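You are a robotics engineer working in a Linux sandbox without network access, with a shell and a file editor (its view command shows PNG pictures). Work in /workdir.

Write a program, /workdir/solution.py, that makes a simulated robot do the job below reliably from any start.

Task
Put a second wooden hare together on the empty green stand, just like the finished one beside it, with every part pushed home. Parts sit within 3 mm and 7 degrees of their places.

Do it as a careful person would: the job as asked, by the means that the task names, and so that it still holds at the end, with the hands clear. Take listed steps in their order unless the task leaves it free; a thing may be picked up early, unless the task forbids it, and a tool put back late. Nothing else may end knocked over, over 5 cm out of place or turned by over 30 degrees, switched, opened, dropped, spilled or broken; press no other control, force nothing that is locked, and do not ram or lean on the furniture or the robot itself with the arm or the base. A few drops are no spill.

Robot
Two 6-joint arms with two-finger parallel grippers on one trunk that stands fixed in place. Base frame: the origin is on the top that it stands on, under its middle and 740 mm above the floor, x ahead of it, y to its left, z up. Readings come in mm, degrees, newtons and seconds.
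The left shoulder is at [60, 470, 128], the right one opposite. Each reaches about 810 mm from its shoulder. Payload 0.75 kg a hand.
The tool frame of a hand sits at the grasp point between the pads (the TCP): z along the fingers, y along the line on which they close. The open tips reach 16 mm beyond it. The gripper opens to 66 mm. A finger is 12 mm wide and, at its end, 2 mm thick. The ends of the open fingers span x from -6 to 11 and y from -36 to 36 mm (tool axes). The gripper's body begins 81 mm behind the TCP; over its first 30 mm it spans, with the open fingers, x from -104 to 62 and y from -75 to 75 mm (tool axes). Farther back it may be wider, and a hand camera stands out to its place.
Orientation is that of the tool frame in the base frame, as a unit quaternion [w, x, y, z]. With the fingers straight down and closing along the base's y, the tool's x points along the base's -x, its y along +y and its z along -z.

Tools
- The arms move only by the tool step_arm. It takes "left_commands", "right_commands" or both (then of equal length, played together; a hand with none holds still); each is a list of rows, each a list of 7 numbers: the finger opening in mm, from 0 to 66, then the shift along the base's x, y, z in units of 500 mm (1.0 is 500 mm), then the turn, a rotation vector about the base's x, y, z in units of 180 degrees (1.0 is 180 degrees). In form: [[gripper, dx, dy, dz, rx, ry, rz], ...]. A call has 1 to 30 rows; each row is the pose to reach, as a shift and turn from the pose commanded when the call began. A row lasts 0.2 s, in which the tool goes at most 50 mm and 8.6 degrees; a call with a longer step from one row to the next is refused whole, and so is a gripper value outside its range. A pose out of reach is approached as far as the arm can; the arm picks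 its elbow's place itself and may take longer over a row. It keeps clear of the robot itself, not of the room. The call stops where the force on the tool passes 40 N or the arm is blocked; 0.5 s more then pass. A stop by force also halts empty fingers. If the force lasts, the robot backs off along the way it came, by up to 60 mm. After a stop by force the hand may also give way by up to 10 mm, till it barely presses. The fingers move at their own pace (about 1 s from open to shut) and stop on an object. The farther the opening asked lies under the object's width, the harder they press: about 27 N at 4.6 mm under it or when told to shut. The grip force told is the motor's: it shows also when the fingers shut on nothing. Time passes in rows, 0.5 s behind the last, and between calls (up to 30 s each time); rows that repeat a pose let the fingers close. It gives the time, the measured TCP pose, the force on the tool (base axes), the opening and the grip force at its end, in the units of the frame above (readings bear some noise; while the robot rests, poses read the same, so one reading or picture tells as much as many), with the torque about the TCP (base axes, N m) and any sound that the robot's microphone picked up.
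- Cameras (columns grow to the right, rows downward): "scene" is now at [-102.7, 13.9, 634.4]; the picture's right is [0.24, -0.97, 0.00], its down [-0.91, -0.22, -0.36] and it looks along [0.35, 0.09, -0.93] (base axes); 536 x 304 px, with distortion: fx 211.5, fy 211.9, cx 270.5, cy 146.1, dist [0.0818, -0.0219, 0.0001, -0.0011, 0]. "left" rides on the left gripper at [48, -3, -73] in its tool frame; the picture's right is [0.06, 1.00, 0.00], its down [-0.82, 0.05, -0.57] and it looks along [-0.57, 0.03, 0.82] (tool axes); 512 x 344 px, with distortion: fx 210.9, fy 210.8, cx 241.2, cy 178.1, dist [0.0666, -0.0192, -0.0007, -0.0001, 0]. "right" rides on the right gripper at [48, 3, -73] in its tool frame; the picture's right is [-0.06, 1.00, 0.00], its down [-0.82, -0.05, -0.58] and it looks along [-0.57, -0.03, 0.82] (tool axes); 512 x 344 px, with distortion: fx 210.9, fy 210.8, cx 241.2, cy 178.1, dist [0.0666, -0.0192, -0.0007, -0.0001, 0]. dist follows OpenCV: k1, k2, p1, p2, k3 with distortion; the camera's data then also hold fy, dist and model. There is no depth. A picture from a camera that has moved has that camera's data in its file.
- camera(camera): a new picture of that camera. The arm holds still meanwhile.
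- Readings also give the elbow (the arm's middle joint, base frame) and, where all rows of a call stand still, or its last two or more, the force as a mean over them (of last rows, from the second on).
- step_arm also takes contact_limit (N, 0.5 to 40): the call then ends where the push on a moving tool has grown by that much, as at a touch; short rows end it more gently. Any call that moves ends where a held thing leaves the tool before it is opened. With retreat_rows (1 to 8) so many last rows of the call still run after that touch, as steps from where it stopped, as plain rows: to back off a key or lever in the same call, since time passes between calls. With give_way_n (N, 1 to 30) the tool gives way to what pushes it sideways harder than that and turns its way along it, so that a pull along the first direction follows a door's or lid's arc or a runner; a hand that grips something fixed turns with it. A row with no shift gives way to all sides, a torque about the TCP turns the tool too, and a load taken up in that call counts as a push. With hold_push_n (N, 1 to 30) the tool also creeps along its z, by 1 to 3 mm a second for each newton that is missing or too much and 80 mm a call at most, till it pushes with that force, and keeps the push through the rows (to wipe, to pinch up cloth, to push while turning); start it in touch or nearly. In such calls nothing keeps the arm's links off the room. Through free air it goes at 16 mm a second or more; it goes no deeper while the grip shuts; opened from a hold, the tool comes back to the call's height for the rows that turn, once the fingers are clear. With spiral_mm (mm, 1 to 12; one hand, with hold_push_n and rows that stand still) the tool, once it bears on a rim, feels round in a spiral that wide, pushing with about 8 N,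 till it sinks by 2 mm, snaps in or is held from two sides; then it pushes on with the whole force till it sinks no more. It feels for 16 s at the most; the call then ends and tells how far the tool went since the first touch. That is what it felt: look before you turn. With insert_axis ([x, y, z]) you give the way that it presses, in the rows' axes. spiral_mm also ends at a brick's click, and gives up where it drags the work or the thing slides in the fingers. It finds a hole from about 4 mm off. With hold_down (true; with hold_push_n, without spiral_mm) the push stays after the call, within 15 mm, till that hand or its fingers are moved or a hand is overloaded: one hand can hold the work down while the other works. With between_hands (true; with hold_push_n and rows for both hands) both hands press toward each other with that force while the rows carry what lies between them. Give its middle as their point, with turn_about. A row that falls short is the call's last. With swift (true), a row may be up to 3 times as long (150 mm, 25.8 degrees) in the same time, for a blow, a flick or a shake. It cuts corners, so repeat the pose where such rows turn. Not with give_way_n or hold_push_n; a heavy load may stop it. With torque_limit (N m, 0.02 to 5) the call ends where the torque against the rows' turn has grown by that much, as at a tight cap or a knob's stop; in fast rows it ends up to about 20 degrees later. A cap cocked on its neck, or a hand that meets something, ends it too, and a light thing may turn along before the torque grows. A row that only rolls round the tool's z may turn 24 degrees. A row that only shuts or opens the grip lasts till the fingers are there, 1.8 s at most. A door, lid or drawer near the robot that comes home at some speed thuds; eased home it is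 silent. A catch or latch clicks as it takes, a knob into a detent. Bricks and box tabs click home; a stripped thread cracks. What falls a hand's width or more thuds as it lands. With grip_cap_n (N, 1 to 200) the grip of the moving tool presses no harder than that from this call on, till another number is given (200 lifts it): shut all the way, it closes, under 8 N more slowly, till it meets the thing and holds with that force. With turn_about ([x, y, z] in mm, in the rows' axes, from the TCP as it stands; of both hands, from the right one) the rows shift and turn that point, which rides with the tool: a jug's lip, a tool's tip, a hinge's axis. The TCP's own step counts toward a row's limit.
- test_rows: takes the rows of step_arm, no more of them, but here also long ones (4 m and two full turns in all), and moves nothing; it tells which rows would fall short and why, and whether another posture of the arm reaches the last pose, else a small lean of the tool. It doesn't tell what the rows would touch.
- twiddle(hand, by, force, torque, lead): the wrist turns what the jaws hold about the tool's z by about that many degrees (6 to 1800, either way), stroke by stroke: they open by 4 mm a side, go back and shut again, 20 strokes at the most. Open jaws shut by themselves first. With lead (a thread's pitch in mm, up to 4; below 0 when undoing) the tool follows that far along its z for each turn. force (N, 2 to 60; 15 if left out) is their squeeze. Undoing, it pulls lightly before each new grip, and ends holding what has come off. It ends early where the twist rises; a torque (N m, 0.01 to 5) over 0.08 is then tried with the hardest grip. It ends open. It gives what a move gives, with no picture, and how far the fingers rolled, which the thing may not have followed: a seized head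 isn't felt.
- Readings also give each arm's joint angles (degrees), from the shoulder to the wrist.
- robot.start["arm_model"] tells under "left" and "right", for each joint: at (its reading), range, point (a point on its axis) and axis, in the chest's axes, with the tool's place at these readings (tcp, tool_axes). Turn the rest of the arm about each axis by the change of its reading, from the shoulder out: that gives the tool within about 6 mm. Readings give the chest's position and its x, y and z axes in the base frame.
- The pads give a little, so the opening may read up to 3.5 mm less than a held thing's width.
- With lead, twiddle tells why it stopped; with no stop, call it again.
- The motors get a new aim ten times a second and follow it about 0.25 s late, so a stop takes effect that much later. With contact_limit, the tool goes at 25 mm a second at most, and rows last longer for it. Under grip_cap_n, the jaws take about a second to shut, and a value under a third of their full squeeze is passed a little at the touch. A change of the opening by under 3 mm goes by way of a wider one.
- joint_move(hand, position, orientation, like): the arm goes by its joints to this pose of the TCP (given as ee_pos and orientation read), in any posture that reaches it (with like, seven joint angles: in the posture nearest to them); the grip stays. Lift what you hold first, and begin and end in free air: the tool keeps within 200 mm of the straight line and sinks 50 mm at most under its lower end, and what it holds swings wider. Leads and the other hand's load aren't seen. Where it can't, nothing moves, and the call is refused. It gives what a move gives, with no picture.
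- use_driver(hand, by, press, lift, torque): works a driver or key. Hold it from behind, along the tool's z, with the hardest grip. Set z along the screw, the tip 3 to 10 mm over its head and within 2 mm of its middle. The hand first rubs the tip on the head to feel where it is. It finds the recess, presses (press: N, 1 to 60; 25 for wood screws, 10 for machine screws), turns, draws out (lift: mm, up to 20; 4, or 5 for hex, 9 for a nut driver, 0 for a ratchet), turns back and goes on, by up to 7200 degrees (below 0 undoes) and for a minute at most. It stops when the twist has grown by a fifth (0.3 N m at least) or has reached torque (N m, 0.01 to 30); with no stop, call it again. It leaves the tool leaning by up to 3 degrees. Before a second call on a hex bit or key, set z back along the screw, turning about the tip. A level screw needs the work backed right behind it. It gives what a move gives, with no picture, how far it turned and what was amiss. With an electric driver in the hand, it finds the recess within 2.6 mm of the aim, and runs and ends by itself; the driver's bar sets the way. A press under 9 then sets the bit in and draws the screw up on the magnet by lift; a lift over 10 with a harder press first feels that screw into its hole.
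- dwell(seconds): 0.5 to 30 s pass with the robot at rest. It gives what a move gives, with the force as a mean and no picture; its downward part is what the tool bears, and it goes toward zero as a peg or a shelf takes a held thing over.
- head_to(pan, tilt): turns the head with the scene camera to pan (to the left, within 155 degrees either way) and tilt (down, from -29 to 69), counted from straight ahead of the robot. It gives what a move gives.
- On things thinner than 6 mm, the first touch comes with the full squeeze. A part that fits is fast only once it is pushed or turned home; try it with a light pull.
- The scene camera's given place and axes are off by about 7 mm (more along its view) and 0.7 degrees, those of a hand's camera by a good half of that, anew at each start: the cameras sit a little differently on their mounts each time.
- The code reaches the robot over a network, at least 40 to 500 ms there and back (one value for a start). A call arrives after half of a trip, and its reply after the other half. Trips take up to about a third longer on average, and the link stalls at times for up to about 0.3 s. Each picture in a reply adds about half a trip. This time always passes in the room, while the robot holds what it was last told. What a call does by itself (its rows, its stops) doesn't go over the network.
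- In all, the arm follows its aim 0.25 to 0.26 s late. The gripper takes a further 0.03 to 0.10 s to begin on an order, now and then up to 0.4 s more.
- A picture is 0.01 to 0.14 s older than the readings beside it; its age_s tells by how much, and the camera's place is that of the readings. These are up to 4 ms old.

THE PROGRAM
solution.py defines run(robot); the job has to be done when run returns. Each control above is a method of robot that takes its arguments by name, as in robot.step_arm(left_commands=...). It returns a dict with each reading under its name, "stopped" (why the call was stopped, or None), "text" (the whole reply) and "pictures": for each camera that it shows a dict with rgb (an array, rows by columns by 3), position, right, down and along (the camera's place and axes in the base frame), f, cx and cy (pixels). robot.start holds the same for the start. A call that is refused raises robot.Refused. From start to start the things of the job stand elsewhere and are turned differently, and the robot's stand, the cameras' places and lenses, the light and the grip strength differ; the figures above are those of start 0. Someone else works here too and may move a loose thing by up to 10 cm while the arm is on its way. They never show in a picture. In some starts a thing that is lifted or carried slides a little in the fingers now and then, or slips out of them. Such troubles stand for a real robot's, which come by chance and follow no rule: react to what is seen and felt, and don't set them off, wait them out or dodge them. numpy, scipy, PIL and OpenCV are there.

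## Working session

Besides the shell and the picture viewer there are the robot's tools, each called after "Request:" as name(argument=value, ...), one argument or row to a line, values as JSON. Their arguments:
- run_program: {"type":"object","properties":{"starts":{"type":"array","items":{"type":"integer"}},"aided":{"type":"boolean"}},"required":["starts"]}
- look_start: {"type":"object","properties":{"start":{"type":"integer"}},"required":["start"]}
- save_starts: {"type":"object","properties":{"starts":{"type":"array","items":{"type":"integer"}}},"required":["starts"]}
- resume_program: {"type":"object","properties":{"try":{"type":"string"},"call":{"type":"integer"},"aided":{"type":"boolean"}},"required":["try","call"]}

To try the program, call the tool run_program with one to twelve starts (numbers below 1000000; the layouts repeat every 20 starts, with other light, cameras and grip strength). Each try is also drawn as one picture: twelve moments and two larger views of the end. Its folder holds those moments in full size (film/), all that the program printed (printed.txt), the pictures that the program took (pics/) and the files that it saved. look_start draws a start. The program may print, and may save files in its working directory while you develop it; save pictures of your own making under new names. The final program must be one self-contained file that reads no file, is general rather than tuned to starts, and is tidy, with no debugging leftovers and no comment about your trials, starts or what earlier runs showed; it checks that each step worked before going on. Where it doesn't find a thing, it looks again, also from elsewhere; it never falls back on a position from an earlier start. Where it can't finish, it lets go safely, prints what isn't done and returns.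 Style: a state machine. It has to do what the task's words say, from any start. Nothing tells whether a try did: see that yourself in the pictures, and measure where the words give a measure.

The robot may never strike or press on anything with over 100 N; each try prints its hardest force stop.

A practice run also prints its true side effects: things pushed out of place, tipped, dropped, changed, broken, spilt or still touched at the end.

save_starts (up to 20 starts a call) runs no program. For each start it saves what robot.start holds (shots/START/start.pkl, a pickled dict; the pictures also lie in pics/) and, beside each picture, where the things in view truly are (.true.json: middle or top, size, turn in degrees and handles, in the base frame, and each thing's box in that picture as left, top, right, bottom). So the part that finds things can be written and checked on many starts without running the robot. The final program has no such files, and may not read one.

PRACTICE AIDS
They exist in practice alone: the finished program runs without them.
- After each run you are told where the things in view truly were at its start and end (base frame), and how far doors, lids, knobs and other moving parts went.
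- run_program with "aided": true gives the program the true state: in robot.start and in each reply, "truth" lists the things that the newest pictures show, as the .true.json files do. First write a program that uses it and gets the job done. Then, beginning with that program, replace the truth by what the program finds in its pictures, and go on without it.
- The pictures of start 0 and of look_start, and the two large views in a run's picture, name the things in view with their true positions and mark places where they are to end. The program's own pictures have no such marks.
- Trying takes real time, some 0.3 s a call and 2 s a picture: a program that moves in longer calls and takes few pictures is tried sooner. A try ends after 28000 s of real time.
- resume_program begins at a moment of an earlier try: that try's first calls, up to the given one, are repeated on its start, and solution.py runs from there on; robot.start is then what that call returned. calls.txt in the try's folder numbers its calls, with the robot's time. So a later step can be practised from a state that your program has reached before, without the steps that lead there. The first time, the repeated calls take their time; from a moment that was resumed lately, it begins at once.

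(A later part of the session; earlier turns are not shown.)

Request:
run_program(
  starts=[120,121,122,123,124,125,126,127,128,129],
  aided=false,
)

```text
start 120: the program ran to its end; ended at 1322 s after 714 calls; force stops 0; side effects: none; picture: runs/036_start120/film.png
truly, at the start (base frame, mm): hare feet middle [100.0, 60.0, 11.0], turned 13.0 degrees; hare body middle [369.0, -247.0, 27.0], turned 89.0 degrees; hare arm middle [113.0, -40.0, 26.0], turned 74.0 degrees; hare arm middle [213.0, 148.0, 26.0], turned 124.0 degrees; bow collar middle [116.0, -276.0, 10.0], turned -102.0 degrees; hare head middle [304.0, 40.0, 20.0], turned -70.0 degrees; hare ear middle [150.0, 128.0, 39.0], turned 90.0 degrees; hare ear middle [150.0, 180.0, 39.0], turned 90.0 degrees; peg egg middle [336.0, -156.0, 22.0], turned -92.0 degrees; hare stand middle [190.0, 20.0, 27.0], turned 90.0 degrees; project board middle [195.0, 20.0, 10.0], turned 90.0 degrees; finished wooden hare middle [190.0, 282.0, 98.0], turned 90.0 degrees
truly, at the end (base frame, mm): hare body middle [177.0, 21.0, 73.0], turned 91.0 degrees; hare arm middle [181.0, 42.0, 62.0], turned 91.0 degrees; hare arm middle [181.0, 1.0, 62.0], turned -89.0 degrees; bow collar middle [184.0, 22.0, 99.0], turned 91.0 degrees; hare head middle [181.0, 21.0, 120.0], turned 91.0 degrees; hare ear middle [182.0, 12.0, 157.0], turned 91.0 degrees; hare ear middle [181.0, 31.0, 157.0], turned 91.0 degrees; peg egg middle [211.0, 61.0, 33.0], turned 2.0 degrees; finished wooden hare middle [190.0, 283.0, 98.0], turned 90.0 degrees; egg-shaped soap middle [80.0, -640.0, 9.0], turned 10.0 degrees
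The hare is complete.

start 121: the program ran to its end; ended at 1660 s after 766 calls; force stops 0; side effects: none; picture: runs/036_start121/film.png
truly, at the start (base frame, mm): hare feet middle [86.0, 114.0, 5.0], turned 179.0 degrees; hare body middle [446.0, -227.0, 22.0], turned -116.0 degrees; hare arm middle [297.0, -193.0, 26.0], turned -107.0 degrees; hare arm middle [168.0, 201.0, 26.0], turned -62.0 degrees; bow collar middle [393.0, 127.0, 4.0], turned 12.0 degrees; hare head middle [182.0, -50.0, 23.0], turned -147.0 degrees; hare ear middle [200.0, 178.0, 39.0], turned 90.0 degrees; hare ear middle [200.0, 230.0, 39.0], turned 90.0 degrees; peg egg middle [380.0, -36.0, 22.0], turned 117.0 degrees; finished wooden hare middle [240.0, 332.0, 98.0], turned 90.0 degrees; hare stand middle [240.0, 70.0, 27.0], turned 90.0 degrees; project board middle [245.0, 70.0, 10.0], turned 90.0 degrees
truly, at the end (base frame, mm): hare feet middle [247.0, 71.0, 27.0], turned 90.0 degrees; hare body middle [227.0, 71.0, 73.0], turned 91.0 degrees; hare arm middle [232.0, 50.0, 62.0], turned -89.0 degrees; hare arm middle [231.0, 91.0, 62.0], turned 91.0 degrees; bow collar middle [235.0, 71.0, 99.0], turned 91.0 degrees; hare head middle [232.0, 71.0, 120.0], turned 91.0 degrees; hare ear middle [232.0, 61.0, 157.0], turned 90.0 degrees; hare ear middle [232.0, 80.0, 157.0], turned 91.0 degrees; peg egg middle [261.0, 110.0, 33.0], turned -90.0 degrees; finished wooden hare middle [240.0, 332.0, 98.0], turned 90.0 degrees; egg-shaped soap middle [130.0, -590.0, 9.0], turned 10.0 degrees
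Setback: the body slipped in the fingers
The hare is complete.

start 122: the program ran to its end; ended at 1271 s after 711 calls; force stops 0; side effects: none; picture: runs/036_start122/film.png
truly, at the start (base frame, mm): hare feet middle [305.0, -138.0, 11.0], turned -40.0 degrees; hare body middle [330.0, -293.0, 48.0], turned -154.0 degrees; hare arm middle [397.0, -69.0, 20.0], turned -87.0 degrees; hare arm middle [168.0, 138.0, 26.0], turned -34.0 degrees; bow collar middle [402.0, -116.0, 4.0], turned -178.0 degrees; hare head middle [208.0, -265.0, 23.0], turned -45.0 degrees; hare ear middle [200.0, 128.0, 39.0], turned 90.0 degrees; hare ear middle [200.0, 180.0, 39.0], turned 90.0 degrees; peg egg middle [104.0, 173.0, 22.0], turned 16.0 degrees; finished wooden hare middle [240.0, 282.0, 98.0], turned 90.0 degrees; hare stand middle [240.0, 20.0, 27.0], turned 90.0 degrees; project board middle [245.0, 20.0, 10.0], turned 90.0 degrees
truly, at the end (base frame, mm): hare feet middle [246.0, 19.0, 27.0], turned 89.0 degrees; hare body middle [226.0, 19.0, 73.0], turned 90.0 degrees; hare arm middle [230.0, -1.0, 62.0], turned -90.0 degrees; hare arm middle [230.0, 40.0, 62.0], turned 90.0 degrees; bow collar middle [233.0, 19.0, 99.0], turned 89.0 degrees; hare head middle [230.0, 19.0, 120.0], turned 91.0 degrees; hare ear middle [231.0, 10.0, 157.0], turned 91.0 degrees; hare ear middle [230.0, 29.0, 157.0], turned 91.0 degrees; peg egg middle [260.0, 59.0, 33.0], turned 2.0 degrees; finished wooden hare middle [240.0, 283.0, 98.0], turned 90.0 degrees; egg-shaped soap middle [130.0, -640.0, 9.0], turned 10.0 degrees
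Setback: the feet slipped in the fingers
The hare is complete.

start 123: the program ran to its end; ended at 1497 s after 773 calls; force stops 0; side effects: none; picture: runs/036_start123/film.png
truly, at the start (base frame, mm): hare feet middle [294.0, 73.0, 10.0], turned 30.0 degrees; hare body middle [2.0, -199.0, 28.0], turned -60.0 degrees; hare arm middle [218.0, -342.0, 9.0], turned -5.0 degrees; hare arm middle [74.0, -116.0, 20.0], turned 22.0 degrees; bow collar middle [198.0, -102.0, 10.0], turned -7.0 degrees; hare head middle [305.0, -259.0, 20.0], turned 28.0 degrees; hare ear middle [150.0, 128.0, 39.0], turned 90.0 degrees; hare ear middle [150.0, 180.0, 39.0], turned 90.0 degrees; peg egg middle [327.0, -34.0, 22.0], turned 165.0 degrees; hare stand middle [190.0, 20.0, 27.0], turned 90.0 degrees; project board middle [195.0, 20.0, 10.0], turned 90.0 degrees; finished wooden hare middle [190.0, 282.0, 98.0], turned 90.0 degrees
truly, at the end (base frame, mm): hare feet middle [198.0, 23.0, 27.0], turned 94.0 degrees; hare body middle [179.0, 22.0, 73.0], turned 94.0 degrees; hare arm middle [184.0, 1.0, 62.0], turned -86.0 degrees; hare arm middle [181.0, 42.0, 62.0], turned 94.0 degrees; bow collar middle [186.0, 22.0, 99.0], turned 94.0 degrees; hare head middle [183.0, 22.0, 120.0], turned 94.0 degrees; hare ear middle [182.0, 31.0, 157.0], turned 95.0 degrees; hare ear middle [184.0, 12.0, 157.0], turned 94.0 degrees; peg egg middle [210.0, 63.0, 33.0], turned 93.0 degrees; finished wooden hare middle [190.0, 283.0, 98.0], turned 90.0 degrees; egg-shaped soap middle [80.0, -640.0, 9.0], turned 10.0 degrees
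The hare is complete.

start 124: the program ran to its end; ended at 1247 s after 723 calls; force stops 0; side effects: none; picture: runs/036_start124/film.png
truly, at the start (base frame, mm): hare feet middle [149.0, -312.0, 10.0], turned 109.0 degrees; hare body middle [52.0, -120.0, 42.0], turned -100.0 degrees; hare arm middle [369.0, -125.0, 20.0], turned 48.0 degrees; hare arm middle [329.0, 39.0, 20.0], turned 103.0 degrees; bow collar middle [241.0, -125.0, 10.0], turned -110.0 degrees; hare head middle [298.0, -26.0, 21.0], turned -54.0 degrees; hare ear middle [150.0, 128.0, 39.0], turned 90.0 degrees; hare ear middle [150.0, 180.0, 39.0], turned 90.0 degrees; peg egg middle [326.0, 254.0, 22.0], turned 170.0 degrees; hare stand middle [190.0, 20.0, 27.0], turned 90.0 degrees; project board middle [195.0, 20.0, 10.0], turned 90.0 degrees; finished wooden hare middle [190.0, 282.0, 98.0], turned 90.0 degrees
truly, at the end (base frame, mm): hare feet middle [196.0, 28.0, 27.0], turned 90.0 degrees; hare body middle [177.0, 28.0, 73.0], turned 91.0 degrees; hare arm middle [181.0, 7.0, 62.0], turned -89.0 degrees; hare arm middle [181.0, 48.0, 62.0], turned 91.0 degrees; bow collar middle [184.0, 28.0, 99.0], turned 91.0 degrees; hare head middle [181.0, 28.0, 120.0], turned 91.0 degrees; hare ear middle [181.0, 37.0, 157.0], turned 91.0 degrees; hare ear middle [181.0, 18.0, 157.0], turned 91.0 degrees; peg egg middle [210.0, 67.0, 33.0], turned 1.0 degrees; finished wooden hare middle [190.0, 282.0, 98.0], turned 90.0 degrees; egg-shaped soap middle [80.0, -640.0, 9.0], turned 10.0 degrees
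The hare is complete.

start 125: the program ran to its end; ended at 1425 s after 763 calls; force stops 0; side effects: none; picture: runs/036_start125/film.png
truly, at the start (base frame, mm): hare feet middle [144.0, -279.0, 11.0], turned 17.0 degrees; hare body middle [368.0, 85.0, 22.0], turned -151.0 degrees; hare arm middle [72.0, -94.0, 9.0], turned -101.0 degrees; hare arm middle [48.0, 178.0, 20.0], turned -56.0 degrees; bow collar middle [171.0, -178.0, 10.0], turned -88.0 degrees; hare head middle [331.0, -201.0, 17.0], turned -126.0 degrees; hare ear middle [150.0, 128.0, 39.0], turned 90.0 degrees; hare ear middle [150.0, 180.0, 39.0], turned 90.0 degrees; peg egg middle [244.0, -120.0, 28.0], turned 42.0 degrees; finished wooden hare middle [190.0, 282.0, 98.0], turned 90.0 degrees; egg-shaped soap middle [80.0, -640.0, 9.0], turned 10.0 degrees
truly, at the end (base frame, mm): hare feet middle [196.0, 18.0, 27.0], turned 91.0 degrees; hare body middle [176.0, 17.0, 73.0], turned 91.0 degrees; hare arm middle [180.0, 38.0, 62.0], turned 91.0 degrees; hare arm middle [181.0, -3.0, 62.0], turned -89.0 degrees; bow collar middle [183.0, 17.0, 99.0], turned 91.0 degrees; hare head middle [180.0, 17.0, 120.0], turned 91.0 degrees; hare ear middle [181.0, 8.0, 157.0], turned 91.0 degrees; hare ear middle [180.0, 27.0, 157.0], turned 91.0 degrees; peg egg middle [209.0, 57.0, 33.0], turned 2.0 degrees; finished wooden hare middle [190.0, 283.0, 98.0], turned 90.0 degrees; egg-shaped soap middle [80.0, -640.0, 9.0], turned 10.0 degrees
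Setback: no clear way
The hare is complete.

start 126: the program ran to its end; ended at 1510 s after 744 calls; force stops 0; side effects: none; picture: runs/036_start126/film.png
truly, at the start (base frame, mm): hare feet middle [358.0, 30.0, 8.0], turned 139.0 degrees; hare body middle [97.0, 145.0, 42.0], turned -50.0 degrees; hare arm middle [339.0, -236.0, 26.0], turned -125.0 degrees; hare arm middle [104.0, 52.0, 9.0], turned -92.0 degrees; bow collar middle [201.0, -117.0, 10.0], turned 158.0 degrees; hare head middle [282.0, -104.0, 23.0], turned -96.0 degrees; hare ear middle [200.0, 128.0, 39.0], turned 90.0 degrees; hare ear middle [200.0, 180.0, 39.0], turned 90.0 degrees; peg egg middle [115.0, 263.0, 22.0], turned 107.0 degrees; finished wooden hare middle [240.0, 282.0, 98.0], turned 90.0 degrees; hare stand middle [240.0, 20.0, 27.0], turned 90.0 degrees; project board middle [245.0, 20.0, 10.0], turned 90.0 degrees
truly, at the end (base frame, mm): hare feet middle [248.0, 20.0, 27.0], turned 88.0 degrees; hare body middle [228.0, 20.0, 73.0], turned 90.0 degrees; hare arm middle [232.0, -1.0, 62.0], turned -90.0 degrees; hare arm middle [233.0, 41.0, 62.0], turned 90.0 degrees; bow collar middle [235.0, 20.0, 99.0], turned 90.0 degrees; hare head middle [232.0, 20.0, 120.0], turned 90.0 degrees; hare ear middle [232.0, 11.0, 157.0], turned 88.0 degrees; hare ear middle [233.0, 30.0, 157.0], turned 90.0 degrees; peg egg middle [262.0, 59.0, 33.0], turned 89.0 degrees; finished wooden hare middle [240.0, 283.0, 98.0], turned 90.0 degrees; egg-shaped soap middle [130.0, -640.0, 9.0], turned 10.0 degrees
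The hare is complete.

start 127: the program ran to its end; ended at 1347 s after 748 calls; force stops 0; side effects: none; picture: runs/036_start127/film.png
truly, at the start (base frame, mm): hare feet middle [383.0, -24.0, 5.0], turned 52.0 degrees; hare body middle [73.0, -244.0, 42.0], turned 46.0 degrees; hare arm middle [170.0, -179.0, 26.0], turned 76.0 degrees; hare arm middle [213.0, -114.0, 26.0], turned 95.0 degrees; bow collar middle [262.0, -306.0, 10.0], turned 9.0 degrees; hare head middle [290.0, -146.0, 23.0], turned 106.0 degrees; hare ear middle [200.0, 128.0, 39.0], turned 90.0 degrees; hare ear middle [200.0, 180.0, 39.0], turned 90.0 degrees; peg egg middle [82.0, -16.0, 22.0], turned 156.0 degrees; hare stand middle [240.0, 20.0, 27.0], turned 90.0 degrees; project board middle [245.0, 20.0, 10.0], turned 90.0 degrees; finished wooden hare middle [240.0, 282.0, 98.0], turned 90.0 degrees
truly, at the end (base frame, mm): hare feet middle [299.0, 48.0, 27.0], turned 87.0 degrees; hare body middle [280.0, 49.0, 73.0], turned 87.0 degrees; hare arm middle [285.0, 69.0, 62.0], turned 87.0 degrees; hare arm middle [283.0, 28.0, 62.0], turned -93.0 degrees; bow collar middle [287.0, 49.0, 99.0], turned 88.0 degrees; hare head middle [284.0, 49.0, 120.0], turned 88.0 degrees; hare ear middle [284.0, 39.0, 157.0], turned 88.0 degrees; hare ear middle [284.0, 59.0, 157.0], turned 88.0 degrees; peg egg middle [316.0, 86.0, 33.0], turned -93.0 degrees; finished wooden hare middle [241.0, 282.0, 98.0], turned 90.0 degrees; egg-shaped soap middle [130.0, -640.0, 9.0], turned 10.0 degrees
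Setback: lost sight of the body or its seat
Setback: lost sight of the body or its seat
Setback: lost sight of the body or its seat
The hare is complete.

start 128: the program ran to its end; ended at 1402 s after 756 calls; force stops 0; side effects: none; picture: runs/036_start128/film.png
truly, at the start (base frame, mm): hare feet middle [344.0, -173.0, 5.0], turned 44.0 degrees; hare body middle [224.0, -112.0, 48.0], turned -63.0 degrees; hare arm middle [63.0, -20.0, 9.0], turned 100.0 degrees; hare arm middle [335.0, 4.0, 20.0], turned 110.0 degrees; bow collar middle [155.0, -315.0, 9.0], turned -79.0 degrees; hare head middle [317.0, -303.0, 17.0], turned -35.0 degrees; hare ear middle [150.0, 128.0, 39.0], turned 90.0 degrees; hare ear middle [150.0, 180.0, 39.0], turned 90.0 degrees; peg egg middle [65.0, 82.0, 22.0], turned -168.0 degrees; hare stand middle [190.0, 20.0, 27.0], turned 90.0 degrees; project board middle [195.0, 20.0, 10.0], turned 90.0 degrees; finished wooden hare middle [190.0, 282.0, 98.0], turned 90.0 degrees
truly, at the end (base frame, mm): hare feet middle [197.0, 31.0, 27.0], turned 89.0 degrees; hare body middle [178.0, 31.0, 73.0], turned 89.0 degrees; hare arm middle [181.0, 11.0, 62.0], turned -91.0 degrees; hare arm middle [182.0, 52.0, 62.0], turned 89.0 degrees; bow collar middle [184.0, 31.0, 99.0], turned 89.0 degrees; hare head middle [181.0, 31.0, 120.0], turned 89.0 degrees; hare ear middle [181.0, 21.0, 157.0], turned 90.0 degrees; hare ear middle [181.0, 40.0, 157.0], turned 89.0 degrees; peg egg middle [212.0, 70.0, 33.0], turned 178.0 degrees; finished wooden hare middle [190.0, 283.0, 98.0], turned 90.0 degrees; egg-shaped soap middle [80.0, -640.0, 9.0], turned 10.0 degrees
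The hare is complete.

start 129: the program ran to its end; ended at 1348 s after 744 calls; force stops 0; side effects: none; picture: runs/036_start129/film.png
truly, at the start (base frame, mm): hare feet middle [212.0, -126.0, 11.0], turned 99.0 degrees; hare body middle [390.0, -5.0, 42.0], turned -81.0 degrees; hare arm middle [313.0, -267.0, 26.0], turned 131.0 degrees; hare arm middle [260.0, 114.0, 26.0], turned 49.0 degrees; bow collar middle [331.0, 58.0, 10.0], turned 167.0 degrees; hare head middle [139.0, -205.0, 20.0], turned 48.0 degrees; hare ear middle [200.0, 128.0, 39.0], turned 90.0 degrees; hare ear middle [200.0, 180.0, 39.0], turned 90.0 degrees; peg egg middle [100.0, 116.0, 22.0], turned -105.0 degrees; hare stand middle [240.0, 20.0, 27.0], turned 90.0 degrees; project board middle [245.0, 20.0, 10.0], turned 90.0 degrees; finished wooden hare middle [240.0, 282.0, 98.0], turned 90.0 degrees
truly, at the end (base frame, mm): hare feet middle [245.0, 27.0, 27.0], turned 89.0 degrees; hare body middle [226.0, 27.0, 73.0], turned 89.0 degrees; hare arm middle [229.0, 7.0, 62.0], turned -91.0 degrees; hare arm middle [230.0, 48.0, 62.0], turned 89.0 degrees; bow collar middle [233.0, 27.0, 99.0], turned 89.0 degrees; hare head middle [230.0, 27.0, 120.0], turned 89.0 degrees; hare ear middle [229.0, 18.0, 157.0], turned 90.0 degrees; hare ear middle [230.0, 37.0, 157.0], turned 91.0 degrees; peg egg middle [260.0, 66.0, 33.0], turned 178.0 degrees; finished wooden hare middle [240.0, 283.0, 98.0], turned 90.0 degrees; egg-shaped soap middle [130.0, -640.0, 9.0], turned 10.0 degrees
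Setback: the fingers did not get round the feet
Setback: the fingers did not get round the feet
The hare is complete.
```

```bash
cd /workdir; grep -nE "== |hare |hare$|PRINT|STOPPED|SOUND|stock|->" runs/036_start127/log.txt | cut -c1-190 | sed -n 1,110p
```

```text
1:[0] == survey t=0 cpu=0 
24:[94] == choose t=297 cpu=151 
25:[97]   stock pic 38 lost [] missing []
26:[97]   -> feet [372.4 -14.6  -0.4] h-38.0 t0.4 right w 42 open 60 cost 0.0 0.0 z [ 0.01  0.   -1.  ]
27:[97] == pick t=305 cpu=154 feet
31:[107]    grip 0.0 -> 41.3
33:[109] == carry t=321 cpu=155 feet
34:[109]   -> (0, 0) False
35:[109] == approach t=321 cpu=155 feet
36:[110] == post_watcher t=324 cpu=156 feet
38:[114]    hare [-0.36  2.73  5.81  0.08 -0.43  0.03] 0.65/226 pic[42] 0.0s
39:[114]    hare [-0.13 -2.82 -6.1   0.12  0.18 -0.16] 0.67/168 pic[43] 0.0s
43:[114] == line_up t=359 cpu=195 feet
44:[117]    hare [ 0.24 -2.49 -5.67 -0.17 -0.2  -0.11] 0.64/247 pic[44] 0.1s
45:[117]    hare [-0.13 -0.79 -0.39  0.22  0.09  0.03] 0.71/153 pic[45] 0.1s
49:[117] == enter t=361 cpu=195 feet
51:[126]    hare [ 0.07  0.08  0.22  0.04 -0.27  0.1 ] 0.66/234 pic[46] 0.0s
52:[126]    hare [ 0.49 -1.25  0.34 -0.04  0.06 -0.03] 0.71/137 pic[47] 0.0s
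57:[135]    hare [ 0.14  0.25 -0.11 -0.06 -0.31  0.01] 0.66/251 pic[48] 0.1s
58:[135]    hare [ 0.81 -1.64  1.01 -0.06  0.12  0.11] 0.63/140 pic[49] 0.1s
62:[135] == push_home t=374 cpu=197 feet
64:[146]    hare [ 0.22  0.3  -0.01 -0.19 -0.4   0.18] 0.63/369 pic[50] 0.0s
65:[146]    hare [ 1.12 -1.84  1.4   0.08  0.15  0.1 ] 0.71/131 pic[51] 0.0s
69:[148]    grip 48.3 -> 48.3
70:[149] == check t=387 cpu=198 feet
71:[151]    hare [-0.38 -2.53  0.07 -0.05 -0.51  0.15] 0.68/524 pic[52] 0.1s
72:[151]    hare [ 1.27 -0.7   2.02  0.14 -0.01  0.15] 0.67/271 pic[53] 0.1s
74:[151] == choose t=387 cpu=199 
75:[156]   stock pic 54 lost [] missing []
76:[156]   -> egg [ 83.9 -17.6  10.5] h16.4 t1.1 left w 26 open 44 cost 0.0 0.0 z [-0.44  0.22 -0.87]
77:[156] == pick t=402 cpu=204 egg
81:[166]    grip 0.0 -> 24.0
84:[168] == carry t=421 cpu=207 egg
85:[168]   -> (0, 90) False
86:[168] == approach t=421 cpu=207 egg
87:[169] == post_watcher t=428 cpu=208 egg
89:[173]    hare [ 0.54 -0.83  2.55 -0.06 -0.13  0.22] 0.50/283 pic[58] 0.1s
90:[173]    hare [-0.01  1.22 -2.68 -0.01 -0.26 -0.31] 0.65/380 pic[59] 0.1s
95:[173] == line_up t=439 cpu=215 egg
96:[176]    hare [-0.55  0.95 -2.45  0.09 -0.12 -0.09] 0.52/296 pic[60] 0.1s
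97:[176]    hare [ 0.64  0.89  0.61  0.06 -0.26 -0.17] 0.63/374 pic[61] 0.1s
102:[176] == enter t=442 cpu=216 egg
104:[182]    hare [ 0.23 -0.01 -0.25  0.09 -0.08  0.06] 0.48/279 pic[62] 0.1s
105:[182]    hare [ 0.55  1.67  1.88  0.22 -0.25 -0.28] 0.62/362 pic[63] 0.1s
111:[197]    hare [-0.12 -0.02  0.25  0.13 -0.13  0.3 ] 0.53/244 pic[64] 0.2s
112:[197]    hare [ 0.66  2.88  3.34  0.35 -0.16 -0.52] 0.64/338 pic[65] 0.1s
117:[197] == push_home t=460 cpu=219 egg
119:[203]    hare [ 0.12  0.77 -0.1   0.06 -0.12  0.46] 0.58/223 pic[66] 0.1s
120:[203]    hare [ 0.61  3.19  3.85  0.46 -0.22 -0.72] 0.64/336 pic[67] 0.1s
125:[205]    grip 40.0 -> 40.0
126:[206] == check t=469 cpu=220 egg
127:[208]    hare [-0.06  0.92 -0.63 -0.17  0.22  0.27] 0.59/479 pic[68] 0.2s
128:[208]    hare [ 0.79  3.22  4.84  0.65 -0.42 -0.66] 0.61/464 pic[69] 0.1s
130:[208] == choose t=469 cpu=221 
131:[213]   stock pic 70 lost [] missing []
132:[213]   -> body [  77.6 -246.8    1.4] h-43.7 t0.1 right w 44 open 62 cost 0.0 0.0 z [ 0.19 -0.18 -0.97]
133:[213] == pick t=487 cpu=230 body
137:[222]    grip 0.0 -> 43.5
139:[224] == carry t=504 cpu=233 body
140:[224]   -> (0, 0) False
141:[224] == approach t=504 cpu=233 body
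142:[225] == post_watcher t=508 cpu=234 body
144:[229]    hare [15.61 12.27  0.46 -0.25  0.12 -4.23] 0.31/264 pic[74] 1.3s
145:[229]    hare [ 1.77  0.58 -0.27  0.21 -0.38  1.43] 0.64/320 pic[75] 0.2s
147:[229] PRINT Setback: lost sight of the body or its seat
148:[229] == recover t=518 cpu=242 body
149:[229] == carry t=518 cpu=242 body
150:[229]   -> (0, 0) False
151:[229] == approach t=518 cpu=242 body
152:[232] == post_watcher t=532 cpu=243 body
154:[235]    hare [  8.81  10.88  -1.76  -0.02  -0.01 -19.95] 0.20/196 pic[76] 1.5s
155:[235]    hare [10.23  2.51  1.51 -0.34  0.22 17.97] 0.47/360 pic[77] 0.8s
157:[235] PRINT Setback: lost sight of the body or its seat
158:[235] == recover t=538 cpu=251 body
159:[235] == carry t=538 cpu=251 body
160:[235]   -> (0, 0) False
161:[235] == approach t=538 cpu=251 body
162:[237] == post_watcher t=551 cpu=254 body
164:[241]    hare False 78 1.5s
165:[241]    hare [25.3   8.54  2.74  0.17 -0.15 18.2 ] 0.62/321 pic[79] 1.2s
167:[241] PRINT Setback: lost sight of the body or its seat
168:[241] == recover t=560 cpu=262 body
169:[241] == carry t=560 cpu=262 body
170:[241]   -> None [111.7  84.9   0. ] h90.0 t0.0
171:[241] == set_down t=560 cpu=275 body
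174:[249] == let_go t=596 cpu=279 body
175:[256]    grip 59.2 -> 59.1
177:[258] == choose t=605 cpu=279 
178:[266]   stock pic 82 lost [] missing ['body']
181:[272]   -> body [110.1  79.2  -0.5] h90.0 t0.5 left w 44 open 62 cost 0.0 0.0 z [-0.   -0.25 -0.97]
182:[272] == pick t=648 cpu=302 body
186:[282]    grip 0.0 -> 43.2
188:[284] == carry t=681 cpu=306 body
189:[284]   -> (0, 0) False
190:[284] == approach t=681 cpu=306 body
191:[285] == post_watcher t=689 cpu=308 body
193:[289]    hare [ 0.53 -0.58  2.68  0.36 -0.2   0.43] 0.64/349 pic[90] 0.3s
194:[289]    hare [-0.41  1.74 -2.37 -0.44 -0.13 -0.53] 0.62/368 pic[91] 0.2s
198:[289] == line_up t=699 cpu=313 body
199:[292]    hare [-0.07  1.14 -2.58  0.54 -0.25 -0.38] 0.63/362 pic[92] 0.3s
200:[292]    hare [ 0.03  1.48  1.21 -0.44 -0.19 -0.22] 0.62/349 pic[93] 0.2s
204:[292] == enter t=702 cpu=316 body
206:[297]    hare [-0.51  0.34  0.08  0.34 -0.37 -0.24] 0.62/395 pic[94] 0.3s
207:[297]    hare [ 0.79  2.24  2.39 -0.19 -0.13 -0.17] 0.65/304 pic[95] 0.2s
212:[314]    hare [-0.62  0.71 -0.98  0.38 -0.37 -0.44] 0.63/415 pic[96] 0.1s
213:[314]    hare [ 1.4   3.29  4.85  0.   -0.4  -0.22] 0.67/227 pic[97] 0.1s
217:[314] == push_home t=722 cpu=319 body
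219:[320]    hare [-0.31  0.57 -0.07  0.38 -0.29 -0.55] 0.63/450 pic[98] 0.2s
220:[320]    hare [ 1.56  3.44  5.29  0.17 -0.23 -0.06] 0.65/194 pic[99] 0.2s
224:[323]    grip 59.5 -> 59.4
```

View /workdir/runs/036_start127/film.png

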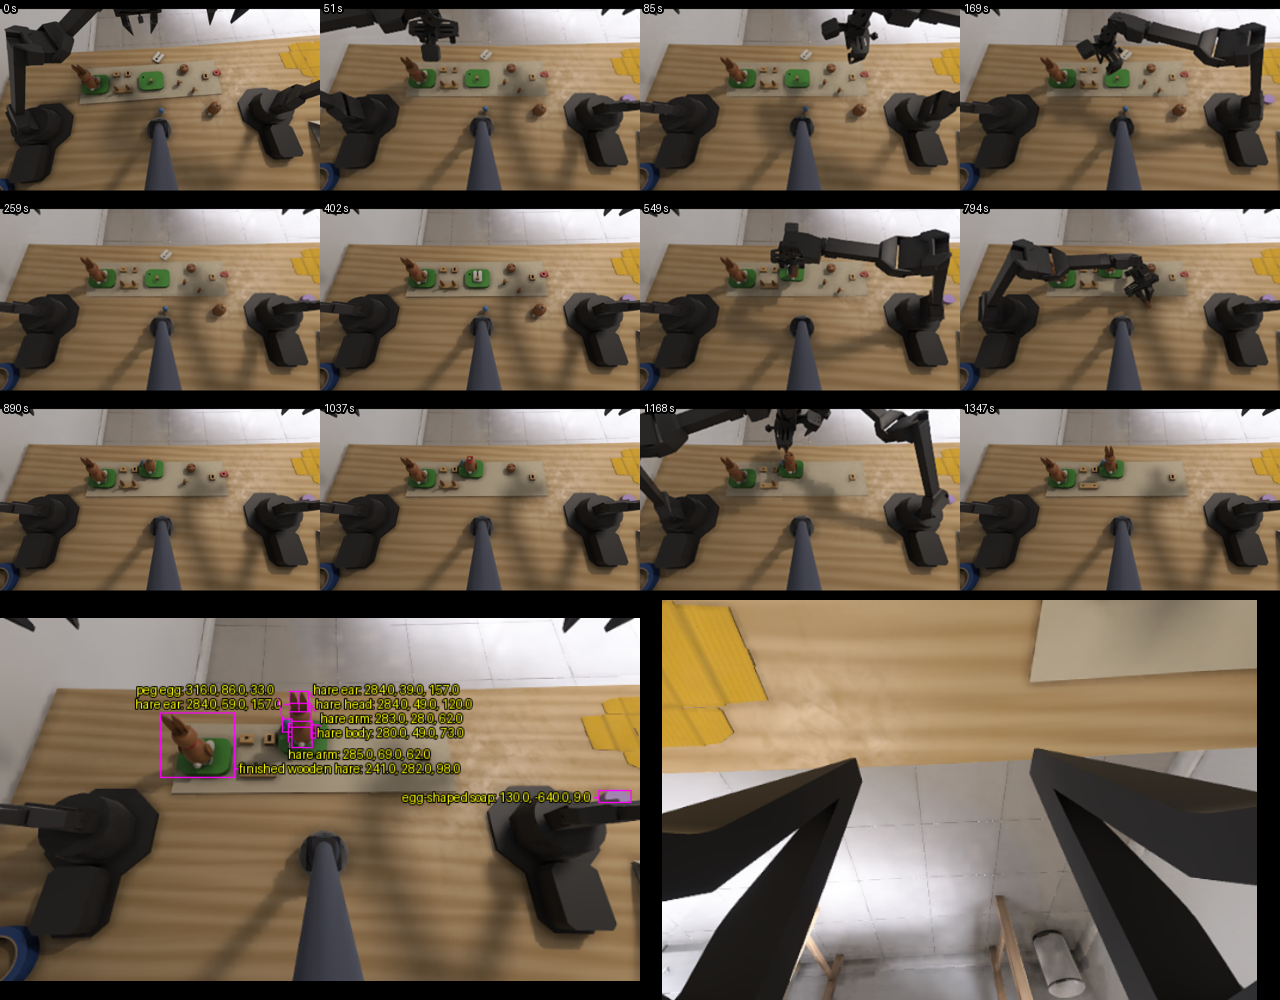

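```bash
cd /workdir/dev; export OMP_NUM_THREADS=1; sed -n 131,182p ../runs/036_start127/log.txt | cut -c1-220; cat ov.py | head -40; python ov.py 2 036_start127 74 75 76 77 78 79
```

```text
[213]   stock pic 70 lost [] missing []
[213]   -> body [  77.6 -246.8    1.4] h-43.7 t0.1 right w 44 open 62 cost 0.0 0.0 z [ 0.19 -0.18 -0.97]
[213] == pick t=487 cpu=230 body
[215]    loose True [-1.24  0.87 -1.89 -0.31 -0.46 -0.24] 0.61/238 pic[71]
[217]    loose True [-0.23  0.34  0.25 -0.14 -0.2   0.14] 0.60/300 pic[72]
[221]    creep left -0.6 strain [0. 0. 0.] calls 4 F [-0.5  2.7  2. ]
[222]    grip 0.0 -> 43.5
[224]    held [-0. -0.  0. -0.  0. -0.] 0.04/363 0.25/315 0.23/316 0.21/319 0.04/413 pic[73] w43.7 0.8s
[224] == carry t=504 cpu=233 body
[224]   -> (0, 0) False
[224] == approach t=504 cpu=233 body
[225] == post_watcher t=508 cpu=234 body
[227]    watcher (array([134., 111.,  63.]), 'own', array([-62.,  -0., 116.])) 3.2s
[229]    hare [15.61 12.27  0.46 -0.25  0.12 -4.23] 0.31/264 pic[74] 1.3s
[229]    hare [ 1.77  0.58 -0.27  0.21 -0.38  1.43] 0.64/320 pic[75] 0.2s
[229]    held [ 0.  0. -0. -0. -0. -0.] 0.05/544 0.21/521 0.19/523 0.24/521 0.05/568 pic[75, 74] w42.9 2.4s
[229] PRINT Setback: lost sight of the body or its seat
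[229] == recover t=518 cpu=242 body
[229] == carry t=518 cpu=242 body
[229]   -> (0, 0) False
[229] == approach t=518 cpu=242 body
[232] == post_watcher t=532 cpu=243 body
[233]    watcher (array([-104.,  178.,  131.]), 'own', array([-61.,   6., 117.])) 3.4s
[235]    hare [  8.81  10.88  -1.76  -0.02  -0.01 -19.95] 0.20/196 pic[76] 1.5s
[235]    hare [10.23  2.51  1.51 -0.34  0.22 17.97] 0.47/360 pic[77] 0.8s
[235]    held [ 0.  0. -0.  0.  0. -0.] 0.04/441 0.17/419 0.15/426 0.18/421 0.04/508 pic[77, 76] w42.9 1.9s
[235] PRINT Setback: lost sight of the body or its seat
[235] == recover t=538 cpu=251 body
[235] == carry t=538 cpu=251 body
[235]   -> (0, 0) False
[235] == approach t=538 cpu=251 body
[237] == post_watcher t=551 cpu=254 body
[239]    watcher (array([163.,  58.,  64.]), 'own', array([-56.,  24., 115.])) 2.6s
[241]    hare False 78 1.5s
[241]    hare [25.3   8.54  2.74  0.17 -0.15 18.2 ] 0.62/321 pic[79] 1.2s
[241]    held [-0.  0.  0.  0. -0.  0.] 0.04/564 0.18/556 0.17/571 0.20/550 0.04/614 pic[79, 78] w42.9 2.3s
[241] PRINT Setback: lost sight of the body or its seat
[241] == recover t=560 cpu=262 body
[241] == carry t=560 cpu=262 body
[241]   -> None [111.7  84.9   0. ] h90.0 t0.0
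[241] == set_down t=560 cpu=275 body
[245]    held [ 0. -0. -0.  0.  0.  0.] 0.05/363 0.16/326 0.16/323 0.15/317 0.04/411 pic[80] w43.2 2.1s
[249]    creep left 32.0 strain [ 0.    0.   -2.72] calls 3 F [ 2.  -4.9 16.5]
[249] == let_go t=596 cpu=279 body
[256]    grip 59.2 -> 59.1
[258]    loose True [-2.47 -6.02 -1.06 -2.8   4.53  1.27] 0.16/250 pic[81]
[258] == choose t=605 cpu=279 
[266]   stock pic 82 lost [] missing ['body']
[272]    identify body at [116.  68.  12.] [110.1  79.2  -0.5] h90.0 t0.5 0.52/379 pic[85, 86] 9.8s
[272]   inspect True
[272]   -> body [110.1  79.2  -0.5] h90.0 t0.5 left w 44 open 62 cost 0.0 0.0 z [-0.   -0.25 -0.97]
[272] == pick t=648 cpu=302 body
from lib import *
import pickle,sys,glob
np.set_printoptions(suppress=True,linewidth=200,precision=2)
BYNAME={k.name:k for k in KINDS}
def load(run):
    D=pickle.load(open(glob.glob(f'/workdir/runs/{run}/dump.pkl')[0],'rb'))
    if 'tint' not in D['pics'][-1]:
      for side in ('left','right','scene'):
        mine=[d for d in D['pics'][2:22] if d['side']==side]
        t=board_tint([picture(d) for d in mine[-5:]],D['board']) if mine else BOARD_TINT
        for d in D['pics']:
            if d['side']==side: d['tint']=t
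    return D
def picture(d):
    T=d['pose']
    p=Picture(dict(rgb=d['rgb'] if d['rgb'].ndim==3 else cv2.imdecode(d['rgb'],1),f=d['focus'][0],fy=d['focus'][1],cx=d['centre'][0],cy=d['centre'][1],dist=d['lens'],right=T[:3,0],down=T[:3,1],along=T[:3,2],position=T[:3,3]),d.get('tint',BOARD_TINT))
    if d.get('hand') is not None: p.riders=hand_shapes(inverse(T)@d['hand'],d['opening'])[:2]
    if d.get('holder') is not None: p.bystanders=hand_shapes(*d['holder'])
    p.joints,p.opening,p.side=d['joints'],d['opening'],d['side']
    p.arm=sys.intern(d['side']) if d['joints'] is not None else None
    return p
def shape_of(name):
    if name in BYNAME: return BYNAME[name].shape
    if name=='stand': return STAND
    if name=='board': return BOARD
    if name=='model': return FINISHED_HARE
    if isinstance(name,tuple): return assembly([(BYNAME[k],n) for k,n in name])
    order=[(k,s) for k in KINDS for s in k.seats]
    return joined([(STAND,np.eye(4))]+[(k.shape,s) for k,s in order[:int(name)]])
def draw(p,items,size=380,text='',box=None,gain=1.,lines=True):
    O=[outline(p,s,T,items,1.5) for s,T in items]
    if box is None:
        k=min(items,key=lambda i:i[0].radius); uv=p.pixels(carry(k[1],k[0].points)); c=(uv.min(0)+uv.max(0))/2; h=min((uv.max(0)-uv.min(0)).max()/2+25,170); box=(c[0]-h,c[1]-h,c[0]+h,c[1]+h)
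    sc=size/(box[2]-box[0]); A=np.array([[-sc,0,box[2]*sc],[0,-sc,box[3]*sc]])
    im=cv2.warpAffine(np.clip(p.image[:,:,::-1]*gain,0,255).astype(np.uint8),A,(size,int(round(sc*(box[3]-box[1])))),flags=cv2.INTER_CUBIC)
    if lines:
      for o,col in zip(O,[(255,255,0)]+[(0,255,255)]*30):
        for u in o.pixels@A[:,:2].T+A[:,2]: cv2.circle(im,(int(u[0]*8),int(u[1]*8)),5,col,-1,cv2.LINE_AA,3)
    cv2.putText(im,text,(3,14),0,.45,(0,255,0),1); return im
def sheet(ims,cols,name='/workdir/v/a.png'):
```

View /workdir/v/a.png

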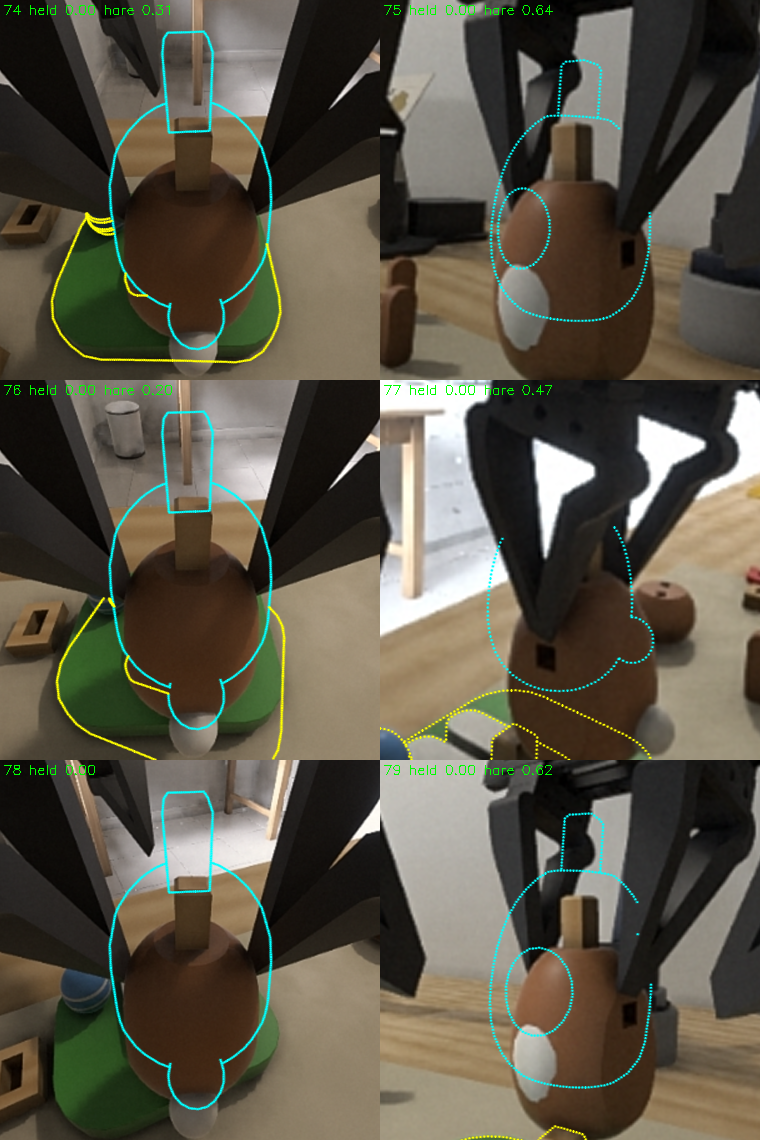

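```bash
cd /workdir/dev; export OMP_NUM_THREADS=1; python sm.py 036 2>&1 | cut -c1-170 | head -120
```

```text
--- 036_start120
 [99] feet A 19.2(0.3) J0.32/0.70
 [154] egg A 5.7(0.5) J-0.26/0.61
 [223] body set_down let_go
 [253] body A 9.4(0.3) J0.37/0.56
 [312] arm A 7.5(0.3) J0.41/0.66
 [361] arm A 5.7(0.2) J1.84/0.69
 [410] collar A 13.9(0.4) J0.08/0.54
 [473] head A 6.3(0.3) J0.20/0.66
 [526] ear A 10.3(2.3)x 4.7(0.2) J-0.15/0.74
 [615] ear A 6.1(0.5) J-0.21/0.70 review review !The hare is complete.
--- 036_start121
 [105] feet A 19.9(0.4) J0.16/0.69
 [169] egg A 4.6(0.3) J-0.29/0.61
 [225] body set_down !the body slipped in the fingers recover recover
 [248] body set_down let_go
 [280] body A 11.3(0.6) J-0.09/0.60
 [342] arm set_down let_go
 [373] arm A 7.6(0.5) J0.72/0.51
 [424] arm A 5.7(0.1) J0.84/0.73
 [475] collar A 14.7(0.7) J-0.12/0.59
 [539] head A 5.7(0.2) J0.12/0.65
 [604] ear A 4.6(0.3) J-0.10/0.68
 [658] ear A 5.5(0.9) J0.20/0.72 review review !The hare is complete.
--- 036_start122
 [98] feet A !the feet slipped in the fingers recover recover
 [121] feet A 21.2(0.4) J0.15/0.65
 [182] egg A 3.5(0.7) J-0.34/0.65
 [246] body A 11.7(0.1) J0.34/0.62
 [305] arm A 6.8(0.5) J1.93/0.80
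 [358] arm A 7.1(0.1) J1.05/0.60
 [405] collar A 16.7(0.2) J-0.03/0.67
 [466] head A 7.0(0.4) J0.32/0.68
 [523] ear A 10.5(1.8)x 3.7(0.8) J-0.09/0.85
 [608] ear A 5.5(0.5) J-0.31/0.80 review review !The hare is complete.
--- 036_start123
 [100] feet A 20.7(0.5) J0.18/0.70
 [158] egg A 4.1(0.8) J-0.43/0.67
 [216] body set_down let_go
 [246] body set_down let_go
 [276] body A 10.7(0.4) J0.26/0.54
 [335] arm set_down let_go
 [364] arm set_down let_go
 [394] arm A 7.2(0.1) J1.82/0.81
 [443] arm A 7.9(0.6) J1.33/0.63
 [495] collar A 15.7(0.5) J-0.03/0.63
 [553] head A 4.0(0.3) J0.01/0.70
 [610] ear A 4.0(0.5) J-0.17/0.72
 [670] ear A 6.1(0.7) J0.03/0.71 review review !The hare is complete.
--- 036_start124
 [98] feet A 20.6(0.5) J0.47/0.68
 [149] egg A 4.9(0.8) J-0.29/0.58
 [204] body A 9.0(1.1) J0.40/0.48
 [265] arm A 8.4(0.7) J2.59/0.65
 [322] arm A 7.2(0.8) J1.54/0.57
 [374] collar A 19.7(0.5)x 19.1(0.5)x 16.1(0.6) J0.22/0.54
 [496] head A 5.9(0.1) J0.08/0.66
 [554] ear A 2.7(0.5) J-0.26/0.61
 [613] ear A 6.0(0.6) J-0.45/0.63 review review !The hare is complete.
--- 036_start125
 [103] feet A 21.2(0.4) J0.40/0.64
 [164] egg A 5.2(0.3) J-0.23/0.54
 [224] body A 11.9(0.7) J-0.27/0.40
 [283] arm A 8.6(0.7) J1.54/0.74
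 [334] arm set_down !no clear way recover set_down let_go
 [364] arm set_down let_go
 [393] arm A 11.9(1.2)x 6.4(0.6) J0.28/0.56
 [466] collar A 15.6(0.0) J0.00/0.58
 [528] head A 5.3(0.6) J0.33/0.65
 [585] ear A 6.5(0.4) J0.00/0.68
 [645] ear A 4.7(0.2) J-0.01/0.67 review review review !The hare is complete.
--- 036_start126
 [101] feet A 19.4(0.6) J0.33/0.72
 [168] egg A 3.4(0.3) J-0.21/0.61
 [227] body A 10.2(0.3) J0.38/0.57
 [288] arm set_down let_go
 [319] arm set_down let_go
 [351] arm A 7.7(0.4) J0.10/0.82
 [400] arm set_down let_go
 [429] arm A 7.1(0.2) J0.63/0.56
 [482] collar A 14.3(0.5) J-0.05/0.58
 [541] head A 6.0(0.4) J-0.15/0.66
 [598] ear A 6.2(0.5) J0.33/0.67
 [660] ear A 4.4(0.4) J-0.03/0.57 review review !The hare is complete.
--- 036_start127
 [97] feet A 18.9(0.0) J0.31/0.72
 [156] egg A 3.0(0.9) J-0.17/0.59
 [213] body A <post 16,12,-4> !lost sight of the body or its seat recover A <post 9,11,-20> <post 10,3,18> !lost sight of the body or its seat recover A <post 25,9,18> !l
 [272] body A 11.1(0.6) J0.06/0.57
 [332] arm set_down let_go
 [360] arm A 5.5(0.5) J1.46/0.63
 [412] arm A 5.8(0.2) J0.31/0.64
 [461] collar A 14.2(0.5) J-0.01/0.58
 [514] head A 4.1(1.0) J0.21/0.64
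 [563] ear A 10.8(1.7)x 2.5(0.7) J0.32/0.66
 [662] ear A 6.4(0.7) J0.20/0.68 review review !The hare is complete.
--- 036_start128
 [112] feet A 18.6(0.4) J0.25/0.62
 [173] egg A 5.1(0.4) J-0.35/0.61
 [244] arm set_down let_go
 [270] body A 10.1(0.7) J0.25/0.57
 [331] arm set_down let_go
 [360] arm A 8.6(0.3) J1.55/0.75
 [411] arm A 8.2(0.8) J0.18/0.61
 [461] collar set_down let_go
 [491] collar A 14.4(0.2) J-0.05/0.56
 [547] head A 5.9(0.4) J0.17/0.68
 [601] ear A 6.6(0.4) J-0.10/0.80
 [663] ear A 7.2(0.2) J-0.01/0.78 review review !The hare is complete.
--- 036_start129
 [100] feet gone
 [114] feet !the fingers did not get round the  recover
 [130] feet !the fingers did not get round the  recover
 [143] feet A 19.4(0.2) J0.24/0.64
 [205] egg A 5.8(0.3) J-0.39/0.59
 [263] body A 9.0(0.4) J-0.06/0.55
 [328] arm A 5.4(0.2) J0.08/0.60
 [378] arm A 6.8(0.4) J1.79/0.73
 [428] collar A 13.4(0.5) J-0.27/0.54
 [488] head A <line 5,-2,1> <ente 5,-2,1> <ente 5,-3,1> <ente 5,-3,1> 12.6(1.6)x <line 5,-2,1> <ente 5,-3,1> <ente 5,-2,1> 4.7(0.5) <push 5,-1,-2> <chec 5,-2,2> J0.22/0.6
```

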